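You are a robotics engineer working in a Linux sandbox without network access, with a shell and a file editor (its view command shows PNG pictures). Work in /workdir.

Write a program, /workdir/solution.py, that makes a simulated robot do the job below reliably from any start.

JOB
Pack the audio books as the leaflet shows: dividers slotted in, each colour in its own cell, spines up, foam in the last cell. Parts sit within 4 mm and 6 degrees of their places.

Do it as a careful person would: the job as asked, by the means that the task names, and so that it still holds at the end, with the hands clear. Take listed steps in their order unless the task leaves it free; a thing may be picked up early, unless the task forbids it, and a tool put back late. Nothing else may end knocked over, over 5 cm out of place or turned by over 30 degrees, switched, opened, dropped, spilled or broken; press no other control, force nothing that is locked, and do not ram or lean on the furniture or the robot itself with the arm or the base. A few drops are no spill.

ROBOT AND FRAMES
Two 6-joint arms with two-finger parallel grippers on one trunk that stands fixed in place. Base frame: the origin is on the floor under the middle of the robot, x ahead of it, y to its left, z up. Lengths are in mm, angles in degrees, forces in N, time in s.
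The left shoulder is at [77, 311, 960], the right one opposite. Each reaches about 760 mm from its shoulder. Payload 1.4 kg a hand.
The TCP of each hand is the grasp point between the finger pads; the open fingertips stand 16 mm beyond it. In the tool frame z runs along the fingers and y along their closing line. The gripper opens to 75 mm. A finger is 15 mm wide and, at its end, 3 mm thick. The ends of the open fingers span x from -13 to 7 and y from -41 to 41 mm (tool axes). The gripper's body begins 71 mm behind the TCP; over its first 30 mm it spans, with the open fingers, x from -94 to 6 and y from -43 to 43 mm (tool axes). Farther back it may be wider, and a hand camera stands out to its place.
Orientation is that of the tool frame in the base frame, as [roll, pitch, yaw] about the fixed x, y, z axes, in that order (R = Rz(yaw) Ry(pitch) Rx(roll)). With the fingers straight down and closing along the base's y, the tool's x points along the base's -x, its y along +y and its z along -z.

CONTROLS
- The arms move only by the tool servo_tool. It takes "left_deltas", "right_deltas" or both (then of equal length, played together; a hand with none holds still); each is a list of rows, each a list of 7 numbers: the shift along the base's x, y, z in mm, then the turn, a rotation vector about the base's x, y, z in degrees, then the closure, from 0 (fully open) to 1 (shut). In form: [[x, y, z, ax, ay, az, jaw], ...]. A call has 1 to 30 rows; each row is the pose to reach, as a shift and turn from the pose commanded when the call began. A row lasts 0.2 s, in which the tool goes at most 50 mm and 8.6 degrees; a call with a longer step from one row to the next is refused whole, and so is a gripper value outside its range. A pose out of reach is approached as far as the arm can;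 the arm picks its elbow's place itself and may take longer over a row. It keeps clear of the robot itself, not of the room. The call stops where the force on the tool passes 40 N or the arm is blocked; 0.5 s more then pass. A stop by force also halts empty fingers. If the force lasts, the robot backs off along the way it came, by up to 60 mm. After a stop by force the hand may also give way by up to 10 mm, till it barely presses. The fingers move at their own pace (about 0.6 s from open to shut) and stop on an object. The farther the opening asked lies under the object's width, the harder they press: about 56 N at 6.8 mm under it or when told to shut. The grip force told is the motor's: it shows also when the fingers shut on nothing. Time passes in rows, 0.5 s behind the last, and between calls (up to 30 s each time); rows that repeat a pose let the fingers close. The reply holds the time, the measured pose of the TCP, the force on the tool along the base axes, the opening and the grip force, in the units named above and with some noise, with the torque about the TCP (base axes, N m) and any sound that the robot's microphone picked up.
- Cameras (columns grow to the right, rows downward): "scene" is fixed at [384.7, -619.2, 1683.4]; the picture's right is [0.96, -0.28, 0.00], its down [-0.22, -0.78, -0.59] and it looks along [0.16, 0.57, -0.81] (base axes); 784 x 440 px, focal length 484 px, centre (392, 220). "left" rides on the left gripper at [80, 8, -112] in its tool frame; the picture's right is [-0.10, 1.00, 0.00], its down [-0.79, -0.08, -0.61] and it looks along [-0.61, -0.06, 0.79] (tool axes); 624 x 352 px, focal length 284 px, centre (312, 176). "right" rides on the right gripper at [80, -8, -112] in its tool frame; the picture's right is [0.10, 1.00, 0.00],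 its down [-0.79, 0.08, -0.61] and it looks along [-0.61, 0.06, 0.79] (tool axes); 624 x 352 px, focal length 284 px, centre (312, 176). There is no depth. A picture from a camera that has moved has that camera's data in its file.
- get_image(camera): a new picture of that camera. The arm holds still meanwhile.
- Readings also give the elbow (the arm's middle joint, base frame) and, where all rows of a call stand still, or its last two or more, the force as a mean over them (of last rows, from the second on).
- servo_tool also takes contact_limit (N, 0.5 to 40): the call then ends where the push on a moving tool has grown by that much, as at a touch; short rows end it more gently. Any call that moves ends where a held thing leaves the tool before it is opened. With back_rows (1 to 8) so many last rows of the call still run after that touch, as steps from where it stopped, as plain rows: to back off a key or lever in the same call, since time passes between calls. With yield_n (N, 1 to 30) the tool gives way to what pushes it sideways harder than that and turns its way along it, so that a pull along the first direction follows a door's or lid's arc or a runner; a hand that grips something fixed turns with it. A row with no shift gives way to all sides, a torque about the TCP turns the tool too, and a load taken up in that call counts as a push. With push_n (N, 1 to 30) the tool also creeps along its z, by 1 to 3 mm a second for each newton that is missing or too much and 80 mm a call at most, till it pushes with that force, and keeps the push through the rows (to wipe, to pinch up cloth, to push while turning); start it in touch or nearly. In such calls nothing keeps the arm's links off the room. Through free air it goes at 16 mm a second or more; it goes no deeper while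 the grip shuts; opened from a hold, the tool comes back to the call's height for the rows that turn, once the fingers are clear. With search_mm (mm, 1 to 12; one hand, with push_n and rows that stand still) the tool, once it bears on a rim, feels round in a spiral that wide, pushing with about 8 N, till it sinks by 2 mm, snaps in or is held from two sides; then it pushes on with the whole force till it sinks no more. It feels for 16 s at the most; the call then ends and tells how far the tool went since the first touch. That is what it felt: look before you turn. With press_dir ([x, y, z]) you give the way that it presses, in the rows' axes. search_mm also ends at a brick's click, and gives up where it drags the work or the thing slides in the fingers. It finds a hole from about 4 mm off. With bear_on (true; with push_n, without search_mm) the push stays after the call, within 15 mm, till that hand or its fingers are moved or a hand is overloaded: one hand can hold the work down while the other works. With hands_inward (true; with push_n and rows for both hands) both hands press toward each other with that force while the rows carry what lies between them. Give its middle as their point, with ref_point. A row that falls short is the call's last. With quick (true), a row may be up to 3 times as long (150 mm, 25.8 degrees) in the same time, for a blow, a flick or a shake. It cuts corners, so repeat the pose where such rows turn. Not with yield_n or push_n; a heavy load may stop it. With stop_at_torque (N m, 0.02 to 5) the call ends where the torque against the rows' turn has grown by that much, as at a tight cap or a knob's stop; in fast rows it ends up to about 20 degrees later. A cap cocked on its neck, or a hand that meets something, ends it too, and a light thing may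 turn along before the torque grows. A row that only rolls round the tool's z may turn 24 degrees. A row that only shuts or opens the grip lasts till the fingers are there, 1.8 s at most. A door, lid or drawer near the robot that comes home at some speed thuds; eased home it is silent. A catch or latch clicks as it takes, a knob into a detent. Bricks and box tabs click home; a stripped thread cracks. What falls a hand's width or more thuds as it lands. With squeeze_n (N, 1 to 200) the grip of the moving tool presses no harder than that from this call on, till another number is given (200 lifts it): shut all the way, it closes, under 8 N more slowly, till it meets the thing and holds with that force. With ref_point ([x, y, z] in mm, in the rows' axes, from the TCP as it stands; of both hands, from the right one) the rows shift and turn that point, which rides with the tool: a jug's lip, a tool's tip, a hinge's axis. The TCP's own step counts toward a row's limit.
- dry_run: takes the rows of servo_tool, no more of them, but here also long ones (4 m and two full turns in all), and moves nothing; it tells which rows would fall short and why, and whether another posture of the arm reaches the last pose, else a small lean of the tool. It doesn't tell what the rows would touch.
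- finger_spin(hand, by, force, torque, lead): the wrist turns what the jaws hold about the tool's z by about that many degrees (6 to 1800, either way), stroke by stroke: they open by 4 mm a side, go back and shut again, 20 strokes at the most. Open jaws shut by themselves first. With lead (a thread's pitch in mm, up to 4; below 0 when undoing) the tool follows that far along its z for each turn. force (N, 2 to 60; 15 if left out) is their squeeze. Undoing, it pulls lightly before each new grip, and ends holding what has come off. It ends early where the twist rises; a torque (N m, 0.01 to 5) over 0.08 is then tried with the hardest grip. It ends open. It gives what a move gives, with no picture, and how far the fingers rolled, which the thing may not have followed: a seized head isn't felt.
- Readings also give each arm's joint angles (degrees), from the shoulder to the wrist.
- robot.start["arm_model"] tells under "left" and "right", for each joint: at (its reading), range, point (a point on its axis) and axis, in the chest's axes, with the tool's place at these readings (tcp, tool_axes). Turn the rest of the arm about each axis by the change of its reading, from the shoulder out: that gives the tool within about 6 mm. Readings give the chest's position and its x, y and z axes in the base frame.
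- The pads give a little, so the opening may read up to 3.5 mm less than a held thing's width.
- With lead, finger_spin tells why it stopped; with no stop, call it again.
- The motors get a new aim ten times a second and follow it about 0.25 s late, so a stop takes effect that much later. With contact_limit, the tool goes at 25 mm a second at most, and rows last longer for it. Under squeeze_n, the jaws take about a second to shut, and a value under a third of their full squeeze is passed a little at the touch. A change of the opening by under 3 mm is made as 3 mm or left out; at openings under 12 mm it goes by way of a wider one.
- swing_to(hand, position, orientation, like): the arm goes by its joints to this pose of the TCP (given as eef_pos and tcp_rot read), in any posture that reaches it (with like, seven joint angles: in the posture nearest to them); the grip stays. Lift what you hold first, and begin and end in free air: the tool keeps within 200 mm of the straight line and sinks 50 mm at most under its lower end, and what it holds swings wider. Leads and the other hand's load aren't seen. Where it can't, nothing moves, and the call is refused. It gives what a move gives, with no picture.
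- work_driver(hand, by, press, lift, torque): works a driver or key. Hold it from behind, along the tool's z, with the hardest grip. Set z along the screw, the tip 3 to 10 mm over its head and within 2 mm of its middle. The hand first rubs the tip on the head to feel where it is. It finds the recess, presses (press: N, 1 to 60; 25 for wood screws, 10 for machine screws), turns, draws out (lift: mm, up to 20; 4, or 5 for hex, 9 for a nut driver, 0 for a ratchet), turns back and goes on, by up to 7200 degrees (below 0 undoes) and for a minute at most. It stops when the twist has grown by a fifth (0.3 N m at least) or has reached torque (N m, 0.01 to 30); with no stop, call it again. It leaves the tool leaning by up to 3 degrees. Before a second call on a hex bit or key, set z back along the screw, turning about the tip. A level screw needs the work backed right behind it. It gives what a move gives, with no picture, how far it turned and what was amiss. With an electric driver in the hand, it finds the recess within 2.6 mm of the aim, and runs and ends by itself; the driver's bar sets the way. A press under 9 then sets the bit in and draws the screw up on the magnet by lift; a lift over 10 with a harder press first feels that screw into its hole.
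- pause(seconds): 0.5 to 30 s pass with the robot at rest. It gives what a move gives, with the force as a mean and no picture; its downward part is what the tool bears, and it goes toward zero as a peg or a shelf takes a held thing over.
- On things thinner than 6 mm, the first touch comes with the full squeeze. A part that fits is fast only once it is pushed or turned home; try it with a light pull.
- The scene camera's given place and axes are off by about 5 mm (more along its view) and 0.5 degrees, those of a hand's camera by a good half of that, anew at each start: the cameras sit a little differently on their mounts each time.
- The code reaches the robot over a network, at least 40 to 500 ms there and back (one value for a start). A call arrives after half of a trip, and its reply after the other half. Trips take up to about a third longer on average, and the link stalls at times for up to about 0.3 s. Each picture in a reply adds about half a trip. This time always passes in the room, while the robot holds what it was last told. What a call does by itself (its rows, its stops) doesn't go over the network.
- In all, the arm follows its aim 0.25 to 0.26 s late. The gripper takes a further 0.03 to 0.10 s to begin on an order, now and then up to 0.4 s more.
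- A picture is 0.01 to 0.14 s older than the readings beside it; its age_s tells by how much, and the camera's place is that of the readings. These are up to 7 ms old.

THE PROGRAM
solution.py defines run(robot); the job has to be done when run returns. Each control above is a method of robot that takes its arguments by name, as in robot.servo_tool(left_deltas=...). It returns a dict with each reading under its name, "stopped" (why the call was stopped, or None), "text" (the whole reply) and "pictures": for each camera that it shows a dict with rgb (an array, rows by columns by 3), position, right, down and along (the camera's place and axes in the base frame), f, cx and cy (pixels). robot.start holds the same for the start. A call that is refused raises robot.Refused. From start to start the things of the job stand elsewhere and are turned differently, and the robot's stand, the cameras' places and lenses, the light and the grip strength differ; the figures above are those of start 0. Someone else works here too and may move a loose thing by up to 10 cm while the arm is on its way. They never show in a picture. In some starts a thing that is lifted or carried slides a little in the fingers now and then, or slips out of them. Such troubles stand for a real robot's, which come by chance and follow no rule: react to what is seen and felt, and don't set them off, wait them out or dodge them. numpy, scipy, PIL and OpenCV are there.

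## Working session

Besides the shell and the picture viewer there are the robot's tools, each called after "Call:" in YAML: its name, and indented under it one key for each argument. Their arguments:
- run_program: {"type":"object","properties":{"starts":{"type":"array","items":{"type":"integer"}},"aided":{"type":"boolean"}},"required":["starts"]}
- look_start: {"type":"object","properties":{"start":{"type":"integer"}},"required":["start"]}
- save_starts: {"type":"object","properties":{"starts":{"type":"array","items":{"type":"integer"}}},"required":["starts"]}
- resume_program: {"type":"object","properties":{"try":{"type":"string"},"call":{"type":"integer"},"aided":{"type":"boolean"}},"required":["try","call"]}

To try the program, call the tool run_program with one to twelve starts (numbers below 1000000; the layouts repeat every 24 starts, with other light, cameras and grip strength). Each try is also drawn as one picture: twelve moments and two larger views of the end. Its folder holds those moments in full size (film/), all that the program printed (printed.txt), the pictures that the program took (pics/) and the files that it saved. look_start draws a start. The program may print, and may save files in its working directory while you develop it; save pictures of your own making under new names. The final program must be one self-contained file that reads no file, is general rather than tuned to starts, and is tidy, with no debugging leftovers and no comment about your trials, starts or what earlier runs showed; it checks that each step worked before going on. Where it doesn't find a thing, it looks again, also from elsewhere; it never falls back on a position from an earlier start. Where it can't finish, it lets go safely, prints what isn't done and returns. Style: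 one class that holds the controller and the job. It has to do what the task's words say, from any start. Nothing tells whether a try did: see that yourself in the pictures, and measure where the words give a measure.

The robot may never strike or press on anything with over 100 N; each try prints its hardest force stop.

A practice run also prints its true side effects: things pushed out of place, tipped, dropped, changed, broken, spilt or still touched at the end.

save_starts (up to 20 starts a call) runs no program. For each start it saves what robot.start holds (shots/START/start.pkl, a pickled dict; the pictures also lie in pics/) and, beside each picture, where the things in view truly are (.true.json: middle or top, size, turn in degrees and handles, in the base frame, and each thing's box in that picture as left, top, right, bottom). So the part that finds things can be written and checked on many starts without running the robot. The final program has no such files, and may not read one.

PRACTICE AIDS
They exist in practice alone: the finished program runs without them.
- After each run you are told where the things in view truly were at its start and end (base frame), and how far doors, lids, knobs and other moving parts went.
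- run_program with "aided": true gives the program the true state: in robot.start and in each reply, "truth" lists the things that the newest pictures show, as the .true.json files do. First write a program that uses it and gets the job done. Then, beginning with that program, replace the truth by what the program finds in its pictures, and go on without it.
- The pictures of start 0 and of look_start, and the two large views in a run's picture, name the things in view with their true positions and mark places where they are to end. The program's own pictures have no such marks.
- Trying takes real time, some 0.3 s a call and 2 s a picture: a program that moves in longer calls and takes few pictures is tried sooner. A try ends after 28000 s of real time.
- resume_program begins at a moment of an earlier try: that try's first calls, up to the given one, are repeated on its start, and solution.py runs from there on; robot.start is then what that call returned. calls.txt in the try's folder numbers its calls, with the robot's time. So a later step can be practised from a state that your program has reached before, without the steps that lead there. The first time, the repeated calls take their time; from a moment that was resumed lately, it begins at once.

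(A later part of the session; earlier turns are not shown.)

View /workdir/runs/046_start496/film.png

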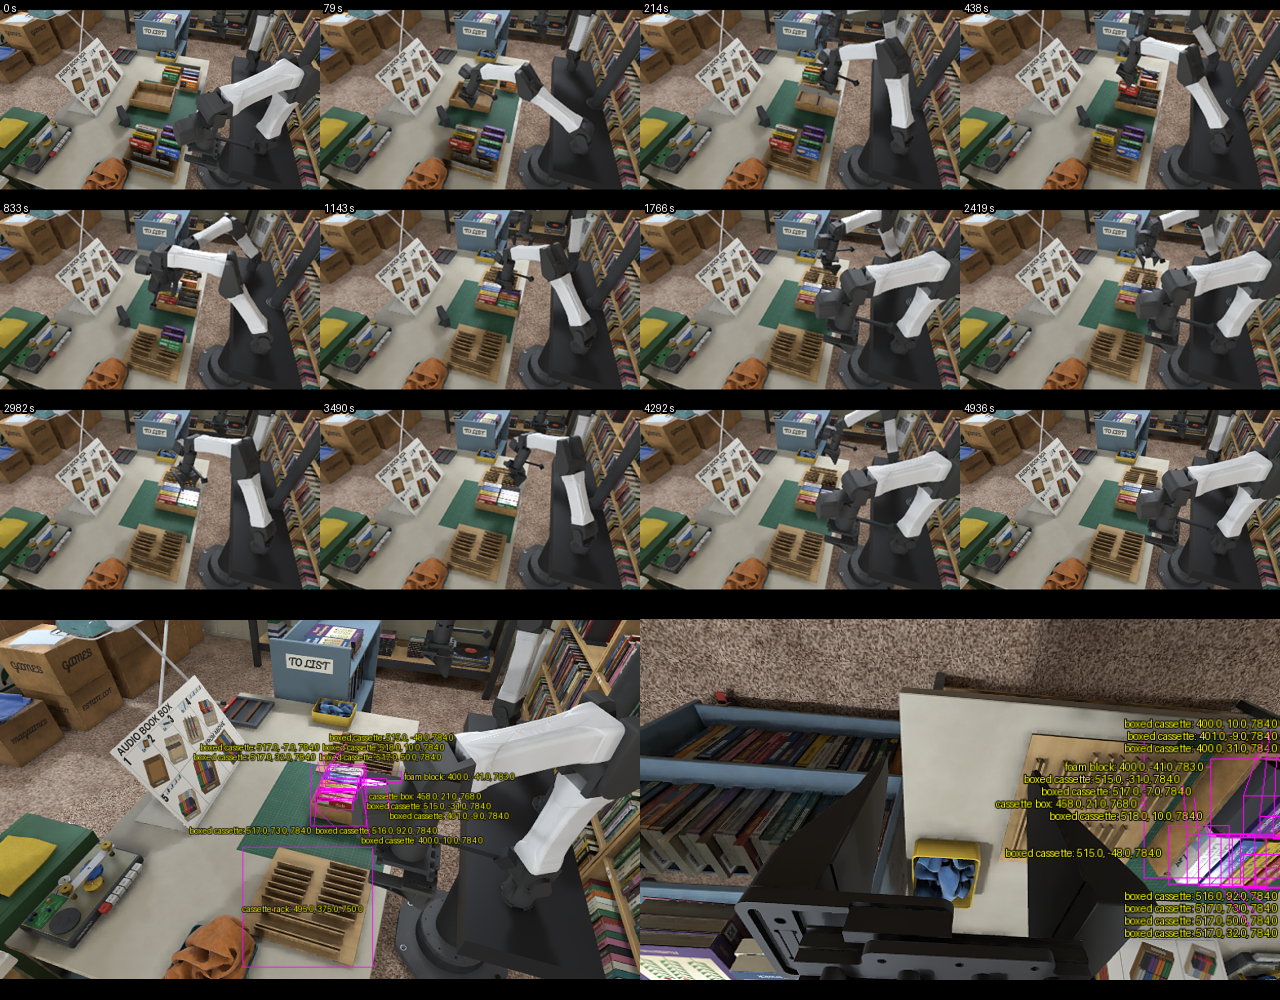

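```bash
cd /workdir && wc -l src/*.py && cat src/a_head.py
```

```text
   374 src/a_head.py
   450 src/b_core.py
   196 src/c_survey.py
   163 src/c_tsearch.py
   254 src/d_move.py
   105 src/e_box.py
   363 src/f_take.py
   162 src/g_put.py
   120 src/h_job.py
    80 src/z_dev.py
  2267 total
"""Packs the audio book box as its leaflet shows.

The box is slid between the two racks, where both hands reach it. The comb and
the cross dividers are slotted in, the cassettes go into their cells by colour
and the foam block goes in last.

All things are modelled as sets of cuboids, whose edges are fitted to the
pictures. One Kalman filter holds the poses of the things together with the
errors of the arms and cameras. Lengths are in mm, angles in degrees.
"""
import itertools

import cv2
import numpy as np
from scipy.optimize import linear_sum_assignment
from scipy.spatial import ConvexHull
from scipy.spatial.transform import Rotation

TABLE = 740.0
BOX_HALF = (124.2, 90.3)
RIM, FLOOR, WALL, LINER, GROOVE, PITCH = 57.0, 9.0, 5.8, 4.2, 5.0, 41.0
RACK_HALF = (135.0, 125.0)
BOARD = 6.0
PLINTH = (165.0, 858.0)  # the front and the top of the robot's body, with a margin
SIZES = {"cassette": (109.0, 17.0, 70.0), "foam": (108.0, 34.0, 68.0),
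         "comb": (167.0, 3.0, 48.0), "cross": (235.0, 3.0, 48.0)}

# The leaflet's rows, from left to right as seen from the label.
BACK_ROW = ("red", "yellow", "blue", "white")
FRONT_ROW = ("green", "orange", "purple", "foam")
SHADES = {"red": (170, 35, 35), "yellow": (205, 170, 30), "blue": (35, 75, 170),
          "white": (200, 200, 195), "green": (30, 120, 60), "orange": (215, 105, 30),
          "purple": (95, 45, 145)}
# Shade, brightness against the picture's light parts, and the leeway of both, where not as for a coloured cassette.
LOOKS = {"box": ((170, 125, 75), -0.6, 0.2, 0.8), "foam": ((50, 52, 57), -1.3, 0.16, 0.5),
         "comb": ((110, 109, 108), -0.6, 0.15, 0.9), "cross": ((110, 109, 108), -0.6, 0.15, 0.9),
         "white": (SHADES["white"], 0.1, 0.16, 0.5)}

DIVIDERS = ("comb", "cross")

# Where along a part the fingers take it, and the hand's tilt. More tilt reaches farther.
SPOTS = {"comb": ((-62, 8), (-62, 15), (-62, 25), (-62, 32)),
         "cross": ((-68, 8), (-68, 15), (-72, 22), (-78, 30), (-80, 38))}
SPOTS["cassette"] = SPOTS["foam"] = ((0, 5), (-5, 12), (-12, 18), (-20, 24), (-28, 29), (-34, 33),
                                     (-38, 38), (-40, 42))

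OPENING = 75.0
MATCH = 0.38  # the share of a thing's edges that a picture has to show
BITE = 18.0  # how far the fingertips reach down a part
ELBOW = 28.0  # the least angle of the elbow; a stretched arm takes its own friction for a push on the hand
CRUISE = TABLE + 98  # the lowest point of a hand on the way
SLIDE = 18.0  # a load is carried this much higher, as it may slide down between the fingers
OVERRUN = 55.0  # how far a travelling hand goes on after its load has dropped
PRESS = 18.0  # how far a hand is aimed below a thing that it drags; the soft arm makes some newtons of that
CUBE = np.array(list(itertools.product((-1.0, 1.0), repeat=3)))
STANDING = np.array([1, 1, 0.02, 0.005, 0.005, 0.3])  # how a thing on the table can shift


class Record:
    """A bundle of named values."""

    def __init__(self, **values):
        self.__dict__.update(values)


class Trouble(Exception):
    """A step that could not be done."""


class Postponed(Trouble):
    """A step that is not worth trying again before something else has been done."""


# ---------------------------------------------------------------- geometry

def pose(shift=(0, 0, 0), turn=(0, 0, 0)):
    """A 4x4 transform from a shift and a rotation vector."""
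    matrix = np.eye(4)
    matrix[:3, :3] = cv2.Rodrigues(np.radians(np.asarray(turn, float)))[0]
    matrix[:3, 3] = shift
    return matrix


def poses(shifts, turns):
    matrices = np.tile(np.eye(4), (len(shifts), 1, 1))
    matrices[:, :3, :3], matrices[:, :3, 3] = turns.as_matrix(), shifts
    return matrices


def twist(matrix):
    """The shift and the rotation vector of a transform."""
    return np.r_[matrix[:3, 3], Rotation.from_matrix(matrix[:3, :3]).as_rotvec(degrees=True)]


def inverse(matrix):
    result = np.eye(4)
    result[:3, :3] = matrix[:3, :3].T
    result[:3, 3] = -result[:3, :3] @ matrix[:3, 3]
    return result


def apply(matrix, points):
    return np.asarray(points, float) @ matrix[:3, :3].T + matrix[:3, 3]


def offset(start, end):
    """Shift and turn from one pose to another, both along the base axes."""
    step = end @ inverse(start)
    return np.r_[end[:3, 3] - start[:3, 3], twist(step)[3:]]


def moved(matrix, shift=(0, 0, 0), turn=(0, 0, 0)):
    """A pose shifted and turned about its own origin, along the base axes."""
    result = pose(turn=turn) @ matrix
    result[:3, 3] = matrix[:3, 3] + shift
    return result


def heading(matrix):
    return np.degrees(np.arctan2(matrix[1, 0], matrix[0, 0]))


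def hand_pose(position, azimuth=0.0, tilt=0.0):
    """Fingers down, then tilted towards the azimuth, in which the hand's camera looks."""
    return pose(position, (0, 0, azimuth)) @ pose(turn=(0, 180 - tilt, 0))


# ---------------------------------------------------------------- shapes
# A shape is an array of cuboids (lowest and highest corner). Its origin is the
# middle of its underside, x runs along it and z is up.

def block(x, y, z):
    return np.sort(np.array([x, y, z], float)).T


def box_shape():
    length, width = BOX_HALF
    inner_x, inner_y, gap = length - WALL, width - WALL, GROOVE / 2
    stops = np.r_[LINER - inner_y, [k * PITCH + side * gap for k in (-1, 0, 1) for side in (-1, 1)],
                  inner_y - LINER].reshape(-1, 2)
    blocks = [block((-length, length), (-width, width), (0, FLOOR))]
    for side in (-1, 1):
        blocks.append(block((-length, length), (side * inner_y, side * width), (0, RIM)))
        blocks.append(block((side * inner_x, side * length), (-width, width), (0, RIM)))
        blocks += [block((end * gap, end * (inner_x - LINER)),
                         (side * (inner_y - LINER), side * inner_y), (FLOOR, RIM)) for end in (-1, 1)]
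        blocks += [block((side * (inner_x - LINER), side * inner_x), span, (FLOOR, RIM))
                   for span in stops]
    return np.array(blocks)


def part_shape(kind):
    length, thickness, height = SIZES[kind]
    across = (-thickness / 2, thickness / 2)
    if kind not in ("comb", "cross"):
        return np.array([block((-length / 2, length / 2), across, (0, height))])
    slots = (-PITCH, 0, PITCH) if kind == "comb" else (0,)
    stops = np.r_[-length / 2, [slot + side * GROOVE / 2 for slot in slots for side in (-1, 1)],
                  length / 2].reshape(-1, 2)
    back = (0, height / 2) if kind == "comb" else (height / 2, height)
    return np.array([block((-length / 2, length / 2), across, back)]
                    + [block(span, across, (0, height)) for span in stops])


def rack_slots(side):
    """Where the cassettes and the dividers stand on a rack; side is +1 for the left one."""
    cassettes = [(x, side * y) for y in (-100, -60, -20, 20) for x in (-66, 66)]
    del cassettes[1]
    return cassettes, [(0, side * 67), (0, side * 107)]


def rack_shape(side):
    blocks = [block((-RACK_HALF[0], RACK_HALF[0]), (-RACK_HALF[1], RACK_HALF[1]), (0, BOARD))]
    for slots, half, gap in zip(rack_slots(side), (50, 100), (9.5, 2.5)):
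        blocks += [block((x - half, x + half), (y + k * gap, y + k * (gap + 3)), (BOARD, BOARD + 14))
                   for x, y in slots for k in (-1, 1)]
    return np.array(blocks)


def finger_drop(tilt):
    """How far the lowest corner of a fingertip is below the TCP at this tilt."""
    return 16 * np.cos(np.radians(tilt)) + 7 * np.sin(np.radians(tilt))


def top_grip(size, along, tilt, lean=0.0, bite=BITE, spare=19.0):
    """The hand's pose in a block's frame, and its opening, for a grip over the block's top.

    A hand that leans to one side turns the block as it closes.
    """
    _, thickness, height = size
    half, cos, sin = thickness / 2, np.cos(np.radians(lean)), abs(np.sin(np.radians(lean)))
    tips = half * (cos - sin) - bite
    far, near = half * (cos + sin), (tips * sin - half) / cos
    middle = (along, np.sign(lean) * (far + near) / 2, tips + finger_drop(tilt))
    return (pose((0, 0, height - half), (lean, 0, 0)) @ hand_pose(middle, 0, tilt),
            min(far - near + spare, OPENING))


def rolled(kind, roll):
    """A part as a block that stands on one of its long sides: its frame in the part's, and its size."""
    length, thickness, height = SIZES[kind]
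    size = (length, height, thickness) if roll % 180 else SIZES[kind]
    return pose((0, 0, height / 2), (roll, 0, 0)) @ pose((0, 0, -size[2] / 2)), size


def hand_hulls(opening):
    """Corner points of the two fingers, the gripper's body and the camera, in the tool frame."""
    finger = np.array([(7, 0, 16), (-13, 0, 16), (7, 3, 16), (-13, 3, 16), (7, 0, -71),
                       (-94, 0, -71), (-94, 25, -71), (7, 25, -60), (7, 25, -90)], float)
    return ([(finger + (0, opening / 2, 0)) * (1, side, 1) for side in (-1, 1)]
            + [CUBE * (51, 46, 21) + (-44, 0, -89), CUBE * (50, 18, 16) + (50, 0, -116)])


def hand_points(opening):
    """Points all over the hand, in the tool frame."""
    return np.vstack([np.linspace(hull[a], hull[b], 9) for hull in hand_hulls(opening)
                      for a, b in itertools.combinations(range(len(hull)), 2)])


def gap_to_hand(points, opening):
    """About how far points, given in a hand's frame, stay from that hand."""
    planes = [ConvexHull(hull).equations for hull in hand_hulls(opening)]
    return min((points @ each[:, :3].T + each[:, 3]).max(1).min() for each in planes)


def corners(shape):
    low, high = shape[:, 0].min(0), shape[:, 1].max(0)
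    return np.array(list(itertools.product(*zip(low, high))))


def footprint(shape):
    return corners(shape)[-1, :2]


def clearance(first, first_half, second, second_half):
    """The gap between rectangles given by (x, y, heading) and half sizes; below 0 they overlap."""
    first, second = np.asarray(first, float), np.asarray(second, float)
    between = (second[..., 0] - first[..., 0]) + 1j * (second[..., 1] - first[..., 1])
    turn = np.radians(second[..., 2] - first[..., 2])
    cos, sin, gaps = np.abs(np.cos(turn)), np.abs(np.sin(turn)), []
    for place, own, other in ((first, first_half, second_half), (second, second_half, first_half)):
        local = between * np.exp(-1j * np.radians(place[..., 2]))
        gaps += [np.abs(local.real) - own[0] - cos * other[0] - sin * other[1],
                 np.abs(local.imag) - own[1] - sin * other[0] - cos * other[1]]
    return np.max(gaps, axis=0)


def edge_points(shape, spacing):
    """Points on the cuboids' edges, with direction, edge number and the two face normals."""
    rows = []
    for low, high in shape:
        for axis, ends in itertools.product(range(3), itertools.product((0, 1), repeat=2)):
            count = max(1, int((high[axis] - low[axis]) / spacing))
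            points, normals = np.empty((count, 3)), np.zeros(3)
            points[:, axis] = low[axis] + (np.arange(count) + 0.5) / count * (high[axis] - low[axis])
            for other, end in zip(np.delete(np.arange(3), axis), ends):
                points[:, other] = (low, high)[end][other]
                normals[other] = 2 * end - 1
            rows.append(np.c_[points, np.tile(np.r_[np.eye(3)[axis], normals, len(rows)], (count, 1))])
    rows = np.vstack(rows)
    return Record(point=rows[:, :3], along=rows[:, 3:6], normals=rows[:, 6:9],
                  edge=rows[:, 9].astype(int))


def face_points(size, spacing):
    """Points on the faces of a block around the origin, each with its share of the area along the normal."""
    counts, rows = np.ceil(size / spacing).astype(int), []
    for axis, side in itertools.product(range(3), (-1, 1)):
        lines = [(np.arange(count) + 0.5) / count - 0.5 for count in counts]
        lines[axis] = [side / 2]
        area = side * np.eye(3)[axis] * np.prod(np.delete(size / counts, axis))
        rows += [np.r_[size * point, area] for point in itertools.product(*lines)]
    return Record(point=np.array(rows)[:, :3], area=np.array(rows)[:, 3:])


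def cast(origin, directions, solids):
    """Depth, solid and face axis that each ray meets first; solids are (pose, shape) pairs."""
    depth = np.full(len(directions), np.inf)
    solid, face = np.full((2, len(directions)), -1)
    for number, (matrix, shape) in enumerate(solids):
        start = apply(inverse(matrix), origin)
        local = directions @ matrix[:3, :3]
        slope = 1 / np.where(np.abs(local) < 1e-9, 1e-9, local)
        bounds = (corners(shape)[[0, -1], None] - start) * slope
        rays = np.flatnonzero(bounds.min(0).max(1) < bounds.max(0).min(1))
        low, high = ((shape[:, k] - start) * slope[rays, None] for k in (0, 1))
        entry = np.minimum(low, high)
        near, far = entry.max(2), np.maximum(low, high).min(2)
        near = np.where((near < far) & (near > 0), near, np.inf)
        first = (np.arange(len(rays)), near.argmin(1))
        closer = near[first] < depth[rays]
        rays = rays[closer]
        depth[rays], solid[rays], face[rays] = near[first][closer], number, entry[first].argmax(1)[closer]
    return depth, solid, face


# ---------------------------------------------------------------- pictures

def camera_pose(picture):
    matrix = np.eye(4)
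    axes = np.transpose([picture["right"], picture["down"], picture["along"]])
    matrix[:3, :3], matrix[:3, 3] = Rotation.from_matrix(axes).as_matrix(), picture["position"]
    return matrix


def prepared(view):
    """Adds to a view what the edge fits work on: log colours with the hue stressed, and edge maps."""
    log = np.log(view.rgb + 20)
    view.features = np.ascontiguousarray(2 * log - 1.4 * log.mean(2, keepdims=True))
    view.coarse, view.fine = edge_maps(view.features, view.hidden)
    return view


def hue(rgb):
    """Red over green and green over blue, as logarithms."""
    return -np.diff(np.log(np.asarray(rgb, np.float32) + 12), axis=-1)


def project(view, points):
    """Pixels of points that are given in the camera's frame."""
    return view.focal * points[..., :2] / np.maximum(points[..., 2:], 1.0) + view.centre


def look_up(maps, pixels, layer=0):
    """Values of a stack of maps at the nearest pixels; zero outside the picture."""
    _, height, width = maps.shape
    column, row = np.rint(pixels[..., 0]).astype(np.int32), np.rint(pixels[..., 1]).astype(np.int32)
    inside = (column >= 0) & (column < width) & (row >= 0) & (row < height)
    return maps.take((layer * height + row) * width + column, mode="clip") * inside


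def blurred(image, sigma):
    return cv2.GaussianBlur(image, (0, 0), sigma)


def edge_maps(features, hidden):
    """How much each pixel looks like an edge, for twelve directions, coarse and fine."""
    smooth = blurred(features, 0.8)
    gx, gy = cv2.Sobel(smooth, -1, 1, 0) / 8, cv2.Sobel(smooth, -1, 0, 1) / 8
    xx, xy, yy = (np.einsum("ijk,ijk->ij", a, b) for a, b in ((gx, gx), (gx, gy), (gy, gy)))
    power = [np.sqrt(np.abs(c * c * xx + 2 * c * s * xy + s * s * yy)) for c, s in
             ((np.float32(np.cos(a)), np.float32(np.sin(a))) for a in np.arange(12) * np.pi / 12)]
    coarse, fine = [], []
    for k in range(12):
        edge = np.tanh(np.maximum(power[k] - 1.5 * power[k - 6], 0) / 0.06)
        clutter = 0.7 * blurred(edge, 6)
        coarse.append(1.6 * (blurred(edge, 2) - clutter) * ~hidden)
        fine.append((blurred(edge, 0.7) - clutter) * ~hidden)
    return np.array(coarse), np.array(fine)


def direction_layer(normals):
    return np.rint(np.arctan2(normals[:, 1], normals[:, 0]) * 12 / np.pi).astype(np.int32) % 12


def nearest_edges(features, pixels, normals, reach):
    """Distance along each normal to the likeliest edge, and how clear that edge is."""
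    steps = np.arange(-2 * reach - 1, 2 * reach + 1.1, 0.5)
    tangents = normals @ [[0, -1], [1, 0]]
    profile = 0
    for slide in (-1.5, -0.5, 0.5, 1.5):
        grid = ((pixels + slide * tangents)[:, None] + steps[:, None] * normals[:, None])
        profile = profile + cv2.remap(features, grid.astype(np.float32), None, cv2.INTER_CUBIC,
                                      borderMode=cv2.BORDER_REPLICATE) / 4
    contrast = np.linalg.norm(profile[:, 4:] - profile[:, :-4], axis=2)
    before, peak, after = contrast[:, :-2], contrast[:, 1:-1], contrast[:, 2:]
    steps = steps[3:-3]
    merit = ((peak >= before) & (peak > after)) * np.tanh(peak / 0.4) * np.exp(-0.5 * (steps / reach) ** 2)
    best = (np.arange(len(merit)), merit.argmax(1))
    before, peak, after, found = before[best], peak[best], after[best], merit[best] > 0
    shift = steps[best[1]] + 0.25 * (before - after) / np.minimum(before - 2 * peak + after, -1e-6)
    return np.where(found, shift, 0), found * np.tanh(peak / 0.2) ** 2
```

```bash
cd /workdir && cat src/b_core.py
```

```text
class Packer:
    """The controller and the job."""

    def __init__(self, robot):
        self.robot = robot
        self.random = np.random.default_rng(0)
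        self.mean, self.covariance = np.zeros(0), np.zeros((0, 0))
        self.things, self.parts, self.racks = [], [], []
        self.box = self.foam = self.label_side = None
        self.certain = self.add_states(np.zeros(6))
        self.arms = [self.make_arm(name, side) for name, side in (("left", 1), ("right", -1))]
        self.scene = self.make_camera("scene", None, [6, 6, 8, 0.5, 0.5, 0.5])
        self.prior = self.mean.copy(), self.covariance.copy()

    # ------------------------------------------------------------ the filter

    def add_states(self, spread):
        known = len(self.mean)
        self.mean = np.r_[self.mean, np.zeros(len(spread))]
        self.covariance = np.pad(self.covariance, (0, len(spread)))
        self.covariance[known:, known:] = np.diag(np.square(spread))
        return np.arange(known, len(self.mean))

    def add_thing(self, kind, shape, parent, place, spread):
        thing = Record(kind=kind, name=kind, shape=shape, parent=parent, place=place, match=0.0, lost=False,
                       states=self.add_states(spread))
        self.things.append(thing)
        return thing

    def frame(self, thing, mean=None):
        """The true pose of a thing, camera or hand in the base frame."""
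        mean = self.mean if mean is None else mean
        if thing is None:
            return np.eye(4)
        error = mean[thing.states]
        if thing.kind == "arm":
            return self.true_pose(thing, thing.angles, thing.reading, error)
        return self.frame(thing.parent, mean) @ thing.place @ pose(error[:3], error[3:])

    def sensitivity(self, thing, known):
        """How a frame moves, along its own axes, with each state; known is a cache."""
        if thing is None:
            return np.zeros((6, len(self.mean)))
        if id(thing) not in known:
            back = inverse(self.frame(thing))
            rows = self.carried(back @ self.frame(thing.parent), self.sensitivity(thing.parent, known))
            if thing.kind == "arm":
                for state in thing.states:
                    mean = self.mean.copy()
                    mean[state] += 0.1
                    rows[:, state] = twist(back @ self.frame(thing, mean)) / 0.1
            else:
                rows[:, thing.states] = np.eye(6)
            known[id(thing)] = rows
        return known[id(thing)]

    @staticmethod
    def carried(matrix, rows):
        """Small motions of a frame, seen in another frame in which the first has this pose."""
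        turn = matrix[:3, :3] @ rows[3:]
        return np.vstack([matrix[:3, :3] @ rows[:3] + np.cross(matrix[:3, 3], np.radians(turn).T).T, turn])

    def relative(self, thing, base, mean=None):
        return inverse(self.frame(base, mean)) @ self.frame(thing, mean)

    def relative_sensitivity(self, thing, base, known):
        return (self.sensitivity(thing, known)
                - self.carried(self.relative(base, thing), self.sensitivity(base, known)))

    def attach(self, thing, parent):
        """From now on the thing rides with this parent."""
        change = np.eye(len(self.mean))
        change[thing.states] = self.relative_sensitivity(thing, parent, {})
        self.covariance = change @ self.covariance @ change.T
        thing.place, thing.parent = self.relative(thing, parent), parent
        self.mean[thing.states] = 0

    def reframe(self, thing, change):
        """Describes a symmetrical thing in another of its frames."""
        error, rates = self.mean[thing.states], self.carried(inverse(change), np.eye(6))
        thing.place = thing.place @ pose(error[:3], error[3:]) @ change
        self.mean[thing.states] = 0
        self.covariance[thing.states] = rates @ self.covariance[thing.states]
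        self.covariance[:, thing.states] = self.covariance[:, thing.states] @ rates.T

    def loosen(self, thing, spread, pivot=(0, 0, 0)):
        """Allows for an unseen shift of a thing and a turn about this point of it."""
        noise = self.carried(pose(pivot), np.diag(np.asarray(spread, float)))
        self.covariance[np.ix_(thing.states[-6:], thing.states[-6:])] += noise @ noise.T

    def reset(self, thing, parent, place, spread, axes=slice(None)):
        """Gives a thing a new place and forgets what was known about these axes of it."""
        thing.parent, thing.place, thing.lost = parent, place, False
        self.mean[thing.states] = 0
        self.covariance[thing.states[axes]] = 0
        self.covariance[:, thing.states[axes]] = 0
        self.loosen(thing, spread)

    def lose(self, thing):
        """Notes that a thing isn't where it was thought to be."""
        self.reset(thing, None, self.frame(thing), np.zeros(6))
        thing.lost = True

    def known(self):
        return [thing for thing in self.things if not thing.lost and not (thing.parent and thing.parent.lost)]

    def standing(self):
        return [thing for thing in self.known() if thing.parent not in self.arms]

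    def family(self, parent):
        return [parent] + [part for part in self.parts if part.parent is parent]

    def load(self, arm):
        return next((thing for thing in self.things if thing.parent is arm), None)

    def ground(self, thing):
        """A thing's x, y and heading."""
        matrix = self.frame(thing)
        return np.array([*matrix[:2, 3], heading(matrix)])

    # ------------------------------------------------------------ the arms

    # Spread of an arm's errors: joint zeros, joint gains, sag under gravity, shift and
    # lean of its base, and a remainder at the hand that changes with the posture.
    ARM_SPREAD = np.r_[[1, 1, 1, 3, 3, 3], [0.25] * 6, [0.4] * 3, [8, 8, 8, 0.3, 0.3],
                       [0.9] * 3, [0.18] * 3]

    def make_arm(self, name, side):
        start = self.robot.start
        model = start["arm_model"][name]
        chest = np.eye(4)
        chest[:3, :3], chest[:3, 3] = np.transpose(start["chest axes"]), start["chest position"]
        home = np.eye(4)
        home[:3, :3], home[:3, 3] = np.transpose(model["tool_axes"]), model["tcp"]
        limits = np.array(model["range"])
        joints = np.flatnonzero(limits[:, 1] > limits[:, 0])
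        axes = np.array(model["axis"])[joints] @ chest[:3, :3].T
        arm = Record(kind="arm", name=name, side=side, parent=None, lost=False, joints=joints,
                     limits=limits[joints], zero=np.array(model["at"])[joints], home=chest @ home,
                     pivots=apply(chest, np.array(model["point"])[joints]),
                     axes=axes / np.linalg.norm(axes, axis=1)[:, None],
                     states=self.add_states(self.ARM_SPREAD), trim=np.zeros(6), held=0.0)
        self.take_reading(arm, start)
        arm.command, arm.opening, arm.seen_at = arm.reading, arm.width, arm.angles
        arm.camera = self.make_camera(name, arm, [2.5, 2.5, 2.5, 0.3, 0.3, 0.3])
        return arm

    @staticmethod
    def take_reading(arm, reply):
        arm.reading = np.eye(4)
        arm.reading[:3, :3] = Rotation.from_euler("xyz", reply[arm.name + "_tcp_rot"], degrees=True).as_matrix()
        arm.reading[:3, 3] = reply[arm.name + "_eef_pos"]
        arm.posture = list(reply[arm.name + "_joint angles"])
        arm.angles = np.array(arm.posture)[arm.joints]
        arm.width = reply[arm.name + "_gripper_width"]

    @staticmethod
    def chain(arm, angles):
        """The hand's nominal pose and the joints' pivots and axes at these angles."""
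        matrix, pivots, axes = np.eye(4), np.empty((6, 3)), np.empty((6, 3))
        for k, angle in enumerate(angles - arm.zero):
            pivots[k], axes[k] = apply(matrix, arm.pivots[k]), matrix[:3, :3] @ arm.axes[k]
            step = pose(turn=arm.axes[k] * angle)
            step[:3, 3] = arm.pivots[k] - step[:3, :3] @ arm.pivots[k]
            matrix = matrix @ step
        return matrix @ arm.home, pivots, axes

    def jacobian(self, arm, angles):
        """The hand's shift and turn for a degree of each joint."""
        hand, pivots, axes = self.chain(arm, angles)
        return np.vstack([np.radians(np.cross(axes, hand[:3, 3] - pivots).T), axes.T])

    def true_pose(self, arm, angles, reading, error):
        nominal, pivots, axes = self.chain(arm, angles)
        levers = apply(nominal, (-30, 0, -100)) - pivots[1:4]
        bend = error[:6] + error[6:12] * (angles - arm.zero) / 60
        bend[1:4] += error[12:15] * np.cross(axes[1:4], levers)[:, 2] / (400, 300, 100)
        base = pose(arm.pivots[0] + error[15:18], (*error[18:20], 0)) @ pose(-arm.pivots[0])
        return (base @ self.chain(arm, angles + bend)[0] @ inverse(nominal) @ reading
                @ pose(error[20:23], error[23:]))

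    def solve(self, arm, goal, angles=(0, 35, 85, 40, 90, 0)):
        """Joint angles for a nominal pose, and by how much they miss it."""
        angles, weights = np.array(angles, float), np.array([1, 1, 1, 3, 3, 3])
        for _ in range(25):
            miss = offset(self.chain(arm, angles)[0], goal) * weights
            if np.linalg.norm(miss) < 0.1:
                break
            rates = self.jacobian(arm, angles) * weights[:, None]
            step = np.linalg.solve(rates.T @ rates + 0.01 * np.eye(6), rates.T @ miss)
            step *= min(1, 35 / np.abs(step).max())
            angles = np.clip(angles + step, *arm.limits.T)
        return angles, np.linalg.norm(miss)

    def posture_for(self, arm, goal, rounds):
        """The pose as it will be read, the joint angles and their miss when the hand truly has this pose."""
        reading = arm.reading @ inverse(self.frame(arm)) @ goal
        angles, miss = self.solve(arm, reading)
        for _ in range(rounds if miss < 30 else 0):
            reading = reading @ inverse(self.true_pose(arm, angles, reading, self.mean[arm.states])) @ goal
            angles, miss = self.solve(arm, reading, angles)
        return reading, angles, miss

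    def as_read(self, arm, goal):
        """The reading to aim at for a true pose. The hand is tilted a little where the elbow would be stretched."""
        reading, angles, _ = self.posture_for(arm, goal, 2)
        for _ in range(4):
            if angles[2] > ELBOW:
                break
            reading = moved(reading, turn=np.cross((0, 0, 1), self.inward(arm, reading)))
            angles = self.solve(arm, reading)[0]
        return reading

    def joint_slack(self, arm, goal):
        """The degrees that the tightest joint has to spare at this true pose; below 0 it is out of reach."""
        _, angles, miss = self.posture_for(arm, goal, 1)
        return min(np.abs(arm.limits - angles[:, None]).min(), (angles[2] - ELBOW) / 2.2) - miss

    def slack(self, arm, goal):
        """The joints' slack, or less where the hand comes near the robot's body."""
        points = apply(goal, np.vstack(hand_hulls(OPENING)))
        return min(self.joint_slack(arm, goal), np.max(points[:, ::2] - PLINTH, axis=1).min() / 2)

    def reaches(self, arm, goal, spare=6):
        return self.slack(arm, goal) > spare

    # ------------------------------------------------------------ seeing

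    def make_camera(self, name, arm, spread):
        place = camera_pose(self.robot.start["pictures"][name])
        if arm is not None:
            place = inverse(arm.reading) @ place
        return Record(kind="camera", name=name, parent=arm, place=place, states=self.add_states(spread))

    def snap(self, camera):
        """Takes a picture and prepares it for fitting."""
        picture = self.robot.get_image(camera=camera.name)["pictures"][camera.name]
        if camera.parent is not None:
            self.renew_remainder(camera.parent, picture)
        view = Record(camera=camera, rgb=np.array(picture["rgb"], np.float32), focal=picture["f"],
                      centre=np.array([picture["cx"], picture["cy"]]) - 0.5)
        view.hidden = np.any([self.arm_mask(view, arm, self.frame(arm), arm.angles)
                              for arm in self.arms], axis=0)
        return prepared(view)

    def renew_remainder(self, arm, picture):
        """The farther the arm has moved since its last picture, the less its remainder holds."""
        arm.reading = camera_pose(picture) @ inverse(arm.camera.place)
        kept = 0.98 * np.exp(-0.5 * np.sum((arm.angles - arm.seen_at) ** 2) / 30 ** 2)
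        states, arm.seen_at = arm.states[-6:], arm.angles
        self.mean[states] *= kept
        self.covariance[states] *= kept
        self.covariance[:, states] *= kept
        self.covariance[states, states] += (1 - kept ** 2) * self.ARM_SPREAD[-6:] ** 2

    def arm_mask(self, view, arm, hand, angles):
        """The pixels that an arm may hide."""
        mask = np.zeros(view.rgb.shape[:2], np.uint8)
        hulls = hand_hulls(arm.width)
        if arm is view.camera.parent:
            del hulls[3:]
        else:
            links = np.vstack([apply(inverse(hand), self.chain(arm, angles)[1][1:5]), (-44, 0, -130)])
            hulls += [36 * CUBE + point for a, b in zip(links, links[1:]) for point in np.linspace(a, b, 7)]
        to_camera = inverse(self.frame(view.camera)) @ hand
        for hull in hulls:
            points = apply(to_camera, hull)
            if points[:, 2].min() > 10:
                cv2.fillConvexPoly(mask, cv2.convexHull(project(view, points).astype(np.int32)), 1)
        return cv2.dilate(mask, np.ones((11, 11), np.uint8)) > 0

    def visible_edges(self, view, things, mean, alone=False):
        """Points on those edges of the things that the camera should see."""
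        solids = {thing: (self.relative(thing, view.camera, mean), thing.shape)
                  for thing in things + ([] if alone else self.known())}
        columns = []
        for index, thing in enumerate(things):
            matrix = solids[thing][0]
            spacing = np.clip(4 * np.linalg.norm(matrix[:3, 3]) / view.focal, 2, 8)
            edges = edge_points(thing.shape, spacing)
            facing = ((apply(inverse(matrix), (0, 0, 0)) - edges.point) * edges.normals > 0).any(1)
            rough = (edges.point[:, 2] < 0.5) & (thing.parent is None)
            columns.append(np.c_[edges.point, edges.along, apply(matrix, edges.point),
                                 edges.along @ matrix[:3, :3].T, edges.edge + 1000 * index, rough][facing])
        rows = np.vstack(columns)
        pixels = project(view, rows[:, 6:9])
        tangents = project(view, rows[:, 6:9] + 0.1 * rows[:, 9:12]) - pixels
        lengths = np.linalg.norm(tangents, axis=1)
        keep = ((rows[:, 8] > 25) & (lengths * rows[:, 8] > 0.025 * view.focal)
                & (pixels > 3).all(1) & (pixels < np.array(view.hidden.shape[::-1]) - 4).all(1))
        if not alone:
            keep &= ~look_up(view.hidden[None], pixels)
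        rows, pixels, normals = rows[keep], pixels[keep], tangents[keep] / lengths[keep, None] @ [[0, 1], [-1, 0]]
        hits = [cast(np.zeros(3), np.c_[(pixels + k * normals - view.centre) / view.focal, np.ones(len(rows))],
                     list(solids.values())) for k in (-0.02, 0.02)]
        on = [(np.abs(depth - rows[:, 8]) < 0.5) & (solid == rows[:, 12] // 1000) for depth, solid, _ in hits]
        keep = ((on[0] | on[1]) & (np.minimum(hits[0][0], hits[1][0]) > rows[:, 8] - 0.5)
                & ~(on[0] & on[1] & (hits[0][2] == hits[1][2])))
        rows, crease = rows[keep], (on[0] & on[1])[keep]
        _, edge, counts = np.unique(rows[:, 12], return_inverse=True, return_counts=True)
        return Record(point=rows[:, :3], along=rows[:, 3:6], owner=(rows[:, 12] // 1000).astype(int),
                      count=counts[edge], rough=rows[:, 13] > 0, crease=crease,
                      weight=np.where(crease, 0.4, 0.7) / np.sqrt(counts[edge] + 4))

    def edge_geometry(self, view, things, edges, mean):
        """Pixels and normals of edge points, and how they move with their thing."""
        matrices = np.array([self.relative(thing, view.camera, mean) for thing in things])[edges.owner]
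        turns = matrices[:, :3, :3]
        points = np.einsum("nij,nj->ni", turns, edges.point) + matrices[:, :3, 3]
        depth = np.maximum(points[:, 2], 10)[:, None, None]
        rates = view.focal / depth * (turns[:, :2] - points[:, :2, None] / depth * turns[:, 2:])
        tangents = np.einsum("nij,nj->ni", rates, edges.along)
        normals = tangents / np.linalg.norm(tangents, axis=1)[:, None] @ [[0, 1], [-1, 0]]
        rates = np.concatenate([rates, np.radians(np.cross(edges.point[:, None], rates))], axis=2)
        return project(view, points), normals, rates, view.focal / depth[:, 0, 0]

    def fit(self, view, things, least=MATCH):
        """Fits the things' edges to a picture and learns from it if enough of them match.

        Returns the share that matches; it is not a number if the things are out of sight.
        """
        for thing in things:
            thing.match = np.nan
        edges = self.visible_edges(view, things, self.mean)
        if len(edges.point) < 20:
            return np.nan
        values, vectors = np.linalg.eigh(self.covariance)
        root, known = vectors * np.sqrt(np.maximum(values, 0)), {}
        motions = np.vstack([self.relative_sensitivity(thing, view.camera, known) for thing in things]) @ root
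        basis = np.linalg.svd(motions, full_matrices=False)[2].T
        problem = Record(view=view, things=things, root=root @ basis,
                         motions=(motions @ basis).reshape(len(things), 6, -1))
        results = [self.refine(problem, guess) for guess in self.guesses(problem, edges)]
        result = max(results, key=lambda result: result.score)
        if result.match >= least:
            shrink = np.eye(len(result.guess)) - np.linalg.inv(result.information)
            self.mean = self.mean + problem.root @ result.guess
            self.covariance = self.covariance - problem.root @ shrink @ problem.root.T
        for thing, match in zip(things, result.matches):
            thing.match = match
        return result.match

    def fit_loosely(self, view, things, doubts, least=MATCH + 0.04):
        """Fits with more room for some things, given as the arguments of loosen. The room goes if it fails."""
        covariance = self.covariance.copy()
        for doubt in doubts:
            self.loosen(*doubt)
        match = self.fit(view, things, least)
        if not match >= least:
            self.covariance = covariance
        return match

    def measure(self, view, things):
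        """Fits standing things. If they don't match, the arm or the box may be farther off than thought."""
        match = self.fit(view, things)
        if match < MATCH:
            doubts = [(self.box, STANDING * 6)]
            if view.camera.parent:
                doubts.append((view.camera.parent, (4, 4, 4, 1.2, 1.2, 1.2)))
            self.fit_loosely(view, self.standing(), doubts)
            match = self.fit(view, things, least=np.inf)
        return match

    def guesses(self, problem, edges):
        """The few best starting points for a fit, out of many drawn from what is known so far."""
        view = problem.view
        pixels, normals, rates, _ = self.edge_geometry(view, problem.things, edges, self.mean)
        chosen = self.random.permutation(len(pixels))[:350]
        rates = rates[chosen] @ problem.motions[edges.owner[chosen]]
        pixels, normals = pixels[chosen].astype(np.float32), normals[chosen]
        weights = (edges.weight[chosen] * len(edges.weight) / len(chosen)).astype(np.float32)
        across = np.einsum("ni,nij->nj", normals, rates) / np.sqrt(len(chosen))
        _, spread, axes = np.linalg.svd(across, full_matrices=False)
        used = np.clip(np.sum(spread > 0.3), 1, 8)
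        spread, axes, layers = spread[:used], axes[:used], direction_layer(normals)
        rates = (rates @ axes.T).reshape(-1, used).T.astype(np.float32)

        def score(maps, draws):
            shifted = (pixels + (part.astype(np.float32) @ rates).reshape(len(part), -1, 2)
                       for part in np.array_split(draws, len(draws) // 500 + 1))
            return (np.concatenate([look_up(maps, part, layers) @ weights for part in shifted])
                    - 0.3 * np.sum(draws ** 2, axis=1))

        count = int(np.clip(30 * np.prod(1 + spread / 1.5), 300, 16000))
        draws = np.vstack([np.zeros(used), 1.3 * self.random.normal(size=(count, used))])
        draws = draws[np.argsort(-score(view.coarse, draws))[:40 if count > 2000 else 12]]
        for maps, step in zip([view.coarse] * 4 + [view.fine] * 5, (2, 1.5, 1.5, 1, 1, 1, 0.7, 0.5, 0.4)):
            noise = self.random.normal(size=(len(draws), 24, used)) * np.minimum(0.7 * step / spread, 0.5)
            noise[:, 0] = 0
            trials = draws[:, None] + noise
            scores = score(maps, trials.reshape(-1, used)).reshape(len(draws), -1)
            draws = trials[np.arange(len(draws)), scores.argmax(1)]
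        best = []
        for draw in draws[np.argsort(-scores.max(1))]:
            if all(np.linalg.norm((draw - other) * spread) > 1.5 for other in best):
                best.append(draw)
        return [draw @ axes for draw in best[:3]]

    def refine(self, problem, guess):
        """Robust least squares on the distances between the model's edges and the picture's."""
        view, things = problem.view, problem.things
        for round_, reach in enumerate((2.5, 2.0, 1.5, 1.2)):
            mean = self.mean + problem.root @ guess
            if round_ == 0:
                edges = self.visible_edges(view, things, mean)
                if len(edges.point) < 20:
                    return Record(score=-np.inf, match=0.0, matches=[0.0] * len(things))
            pixels, normals, rates, scale = self.edge_geometry(view, things, edges, mean)
            gaps, clarity = nearest_edges(view.features, pixels, normals, reach)
            rates = np.einsum("ni,nij->nj", np.einsum("ni,nij->nj", normals, rates), problem.motions[edges.owner])
            bias = (0.15 if view.camera.parent else 0.5) ** 2 + (np.where(edges.rough, 1.5, 0.15) * scale) ** 2
            trust = clarity / (0.3 ** 2 + 0.5 * edges.count * bias)
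            step = np.zeros_like(guess)
            for _ in range(4):
                weights = trust / (1 + ((gaps - rates @ step) / (0.6 * reach)) ** 2) ** 2
                information = rates.T @ (rates * weights[:, None]) + np.eye(len(guess))
                step = np.linalg.solve(information, rates.T @ (weights * gaps) - guess)
            guess, gaps = guess + step, gaps - rates @ step
        agreement = clarity * np.exp(-0.5 * (gaps / 0.6) ** 2)
        counted = edges.weight * ~edges.rough
        sums, totals = (np.bincount(edges.owner, terms, len(things)) for terms in (agreement * counted, counted))
        return Record(guess=guess, information=information,
                      score=sums.sum() - 0.3 * guess @ guess, match=sums.sum() / max(totals.sum(), 1e-6),
                      matches=np.where(totals > 1, sums / np.maximum(totals, 1), np.nan))

    def sweep(self, view, thing, xs, ys, yaws, tint=None):
        """Scores of a thing standing at each of a grid of places: by edges, and by its colour."""
        grid = np.array([(x, y, 0) for x in xs for y in ys], float)
        middle, scores = grid.mean(0), []
        to_camera = inverse(self.frame(view.camera))
        shifts = ((grid - middle) @ to_camera[:3, :3].T).astype(np.float32)[:, None]
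        low, high = corners(thing.shape)[[0, -1]]
        inside = low + (high - low) * self.random.uniform(0.05, 0.95, (60, 3))
        kept = thing.parent, thing.place
        for yaw in yaws:
            thing.parent, thing.place = None, pose(middle + (0, 0, TABLE), (0, 0, yaw))
            edges = self.visible_edges(view, [thing], self.mean, alone=True)
            normals = self.edge_geometry(view, [thing], edges, self.mean)[1]
            chosen = self.random.permutation(len(normals))[:160]
            matrix = self.relative(thing, view.camera)
            pixels = project(view, apply(matrix, edges.point[chosen]).astype(np.float32) + shifts)
            weights = np.where(edges.crease[chosen], 0.5, 1)
            score = look_up(view.coarse, pixels, direction_layer(normals[chosen])) @ weights / weights.sum()
            if tint is not None:
                score += look_up(tint[None], project(view, apply(matrix, inside) + shifts)).mean(1)
            scores.append(score)
        thing.parent, thing.place = kept
        places = [(*point[:2], yaw) for yaw in yaws for point in grid]
        return np.array(places), np.concatenate(scores)
```

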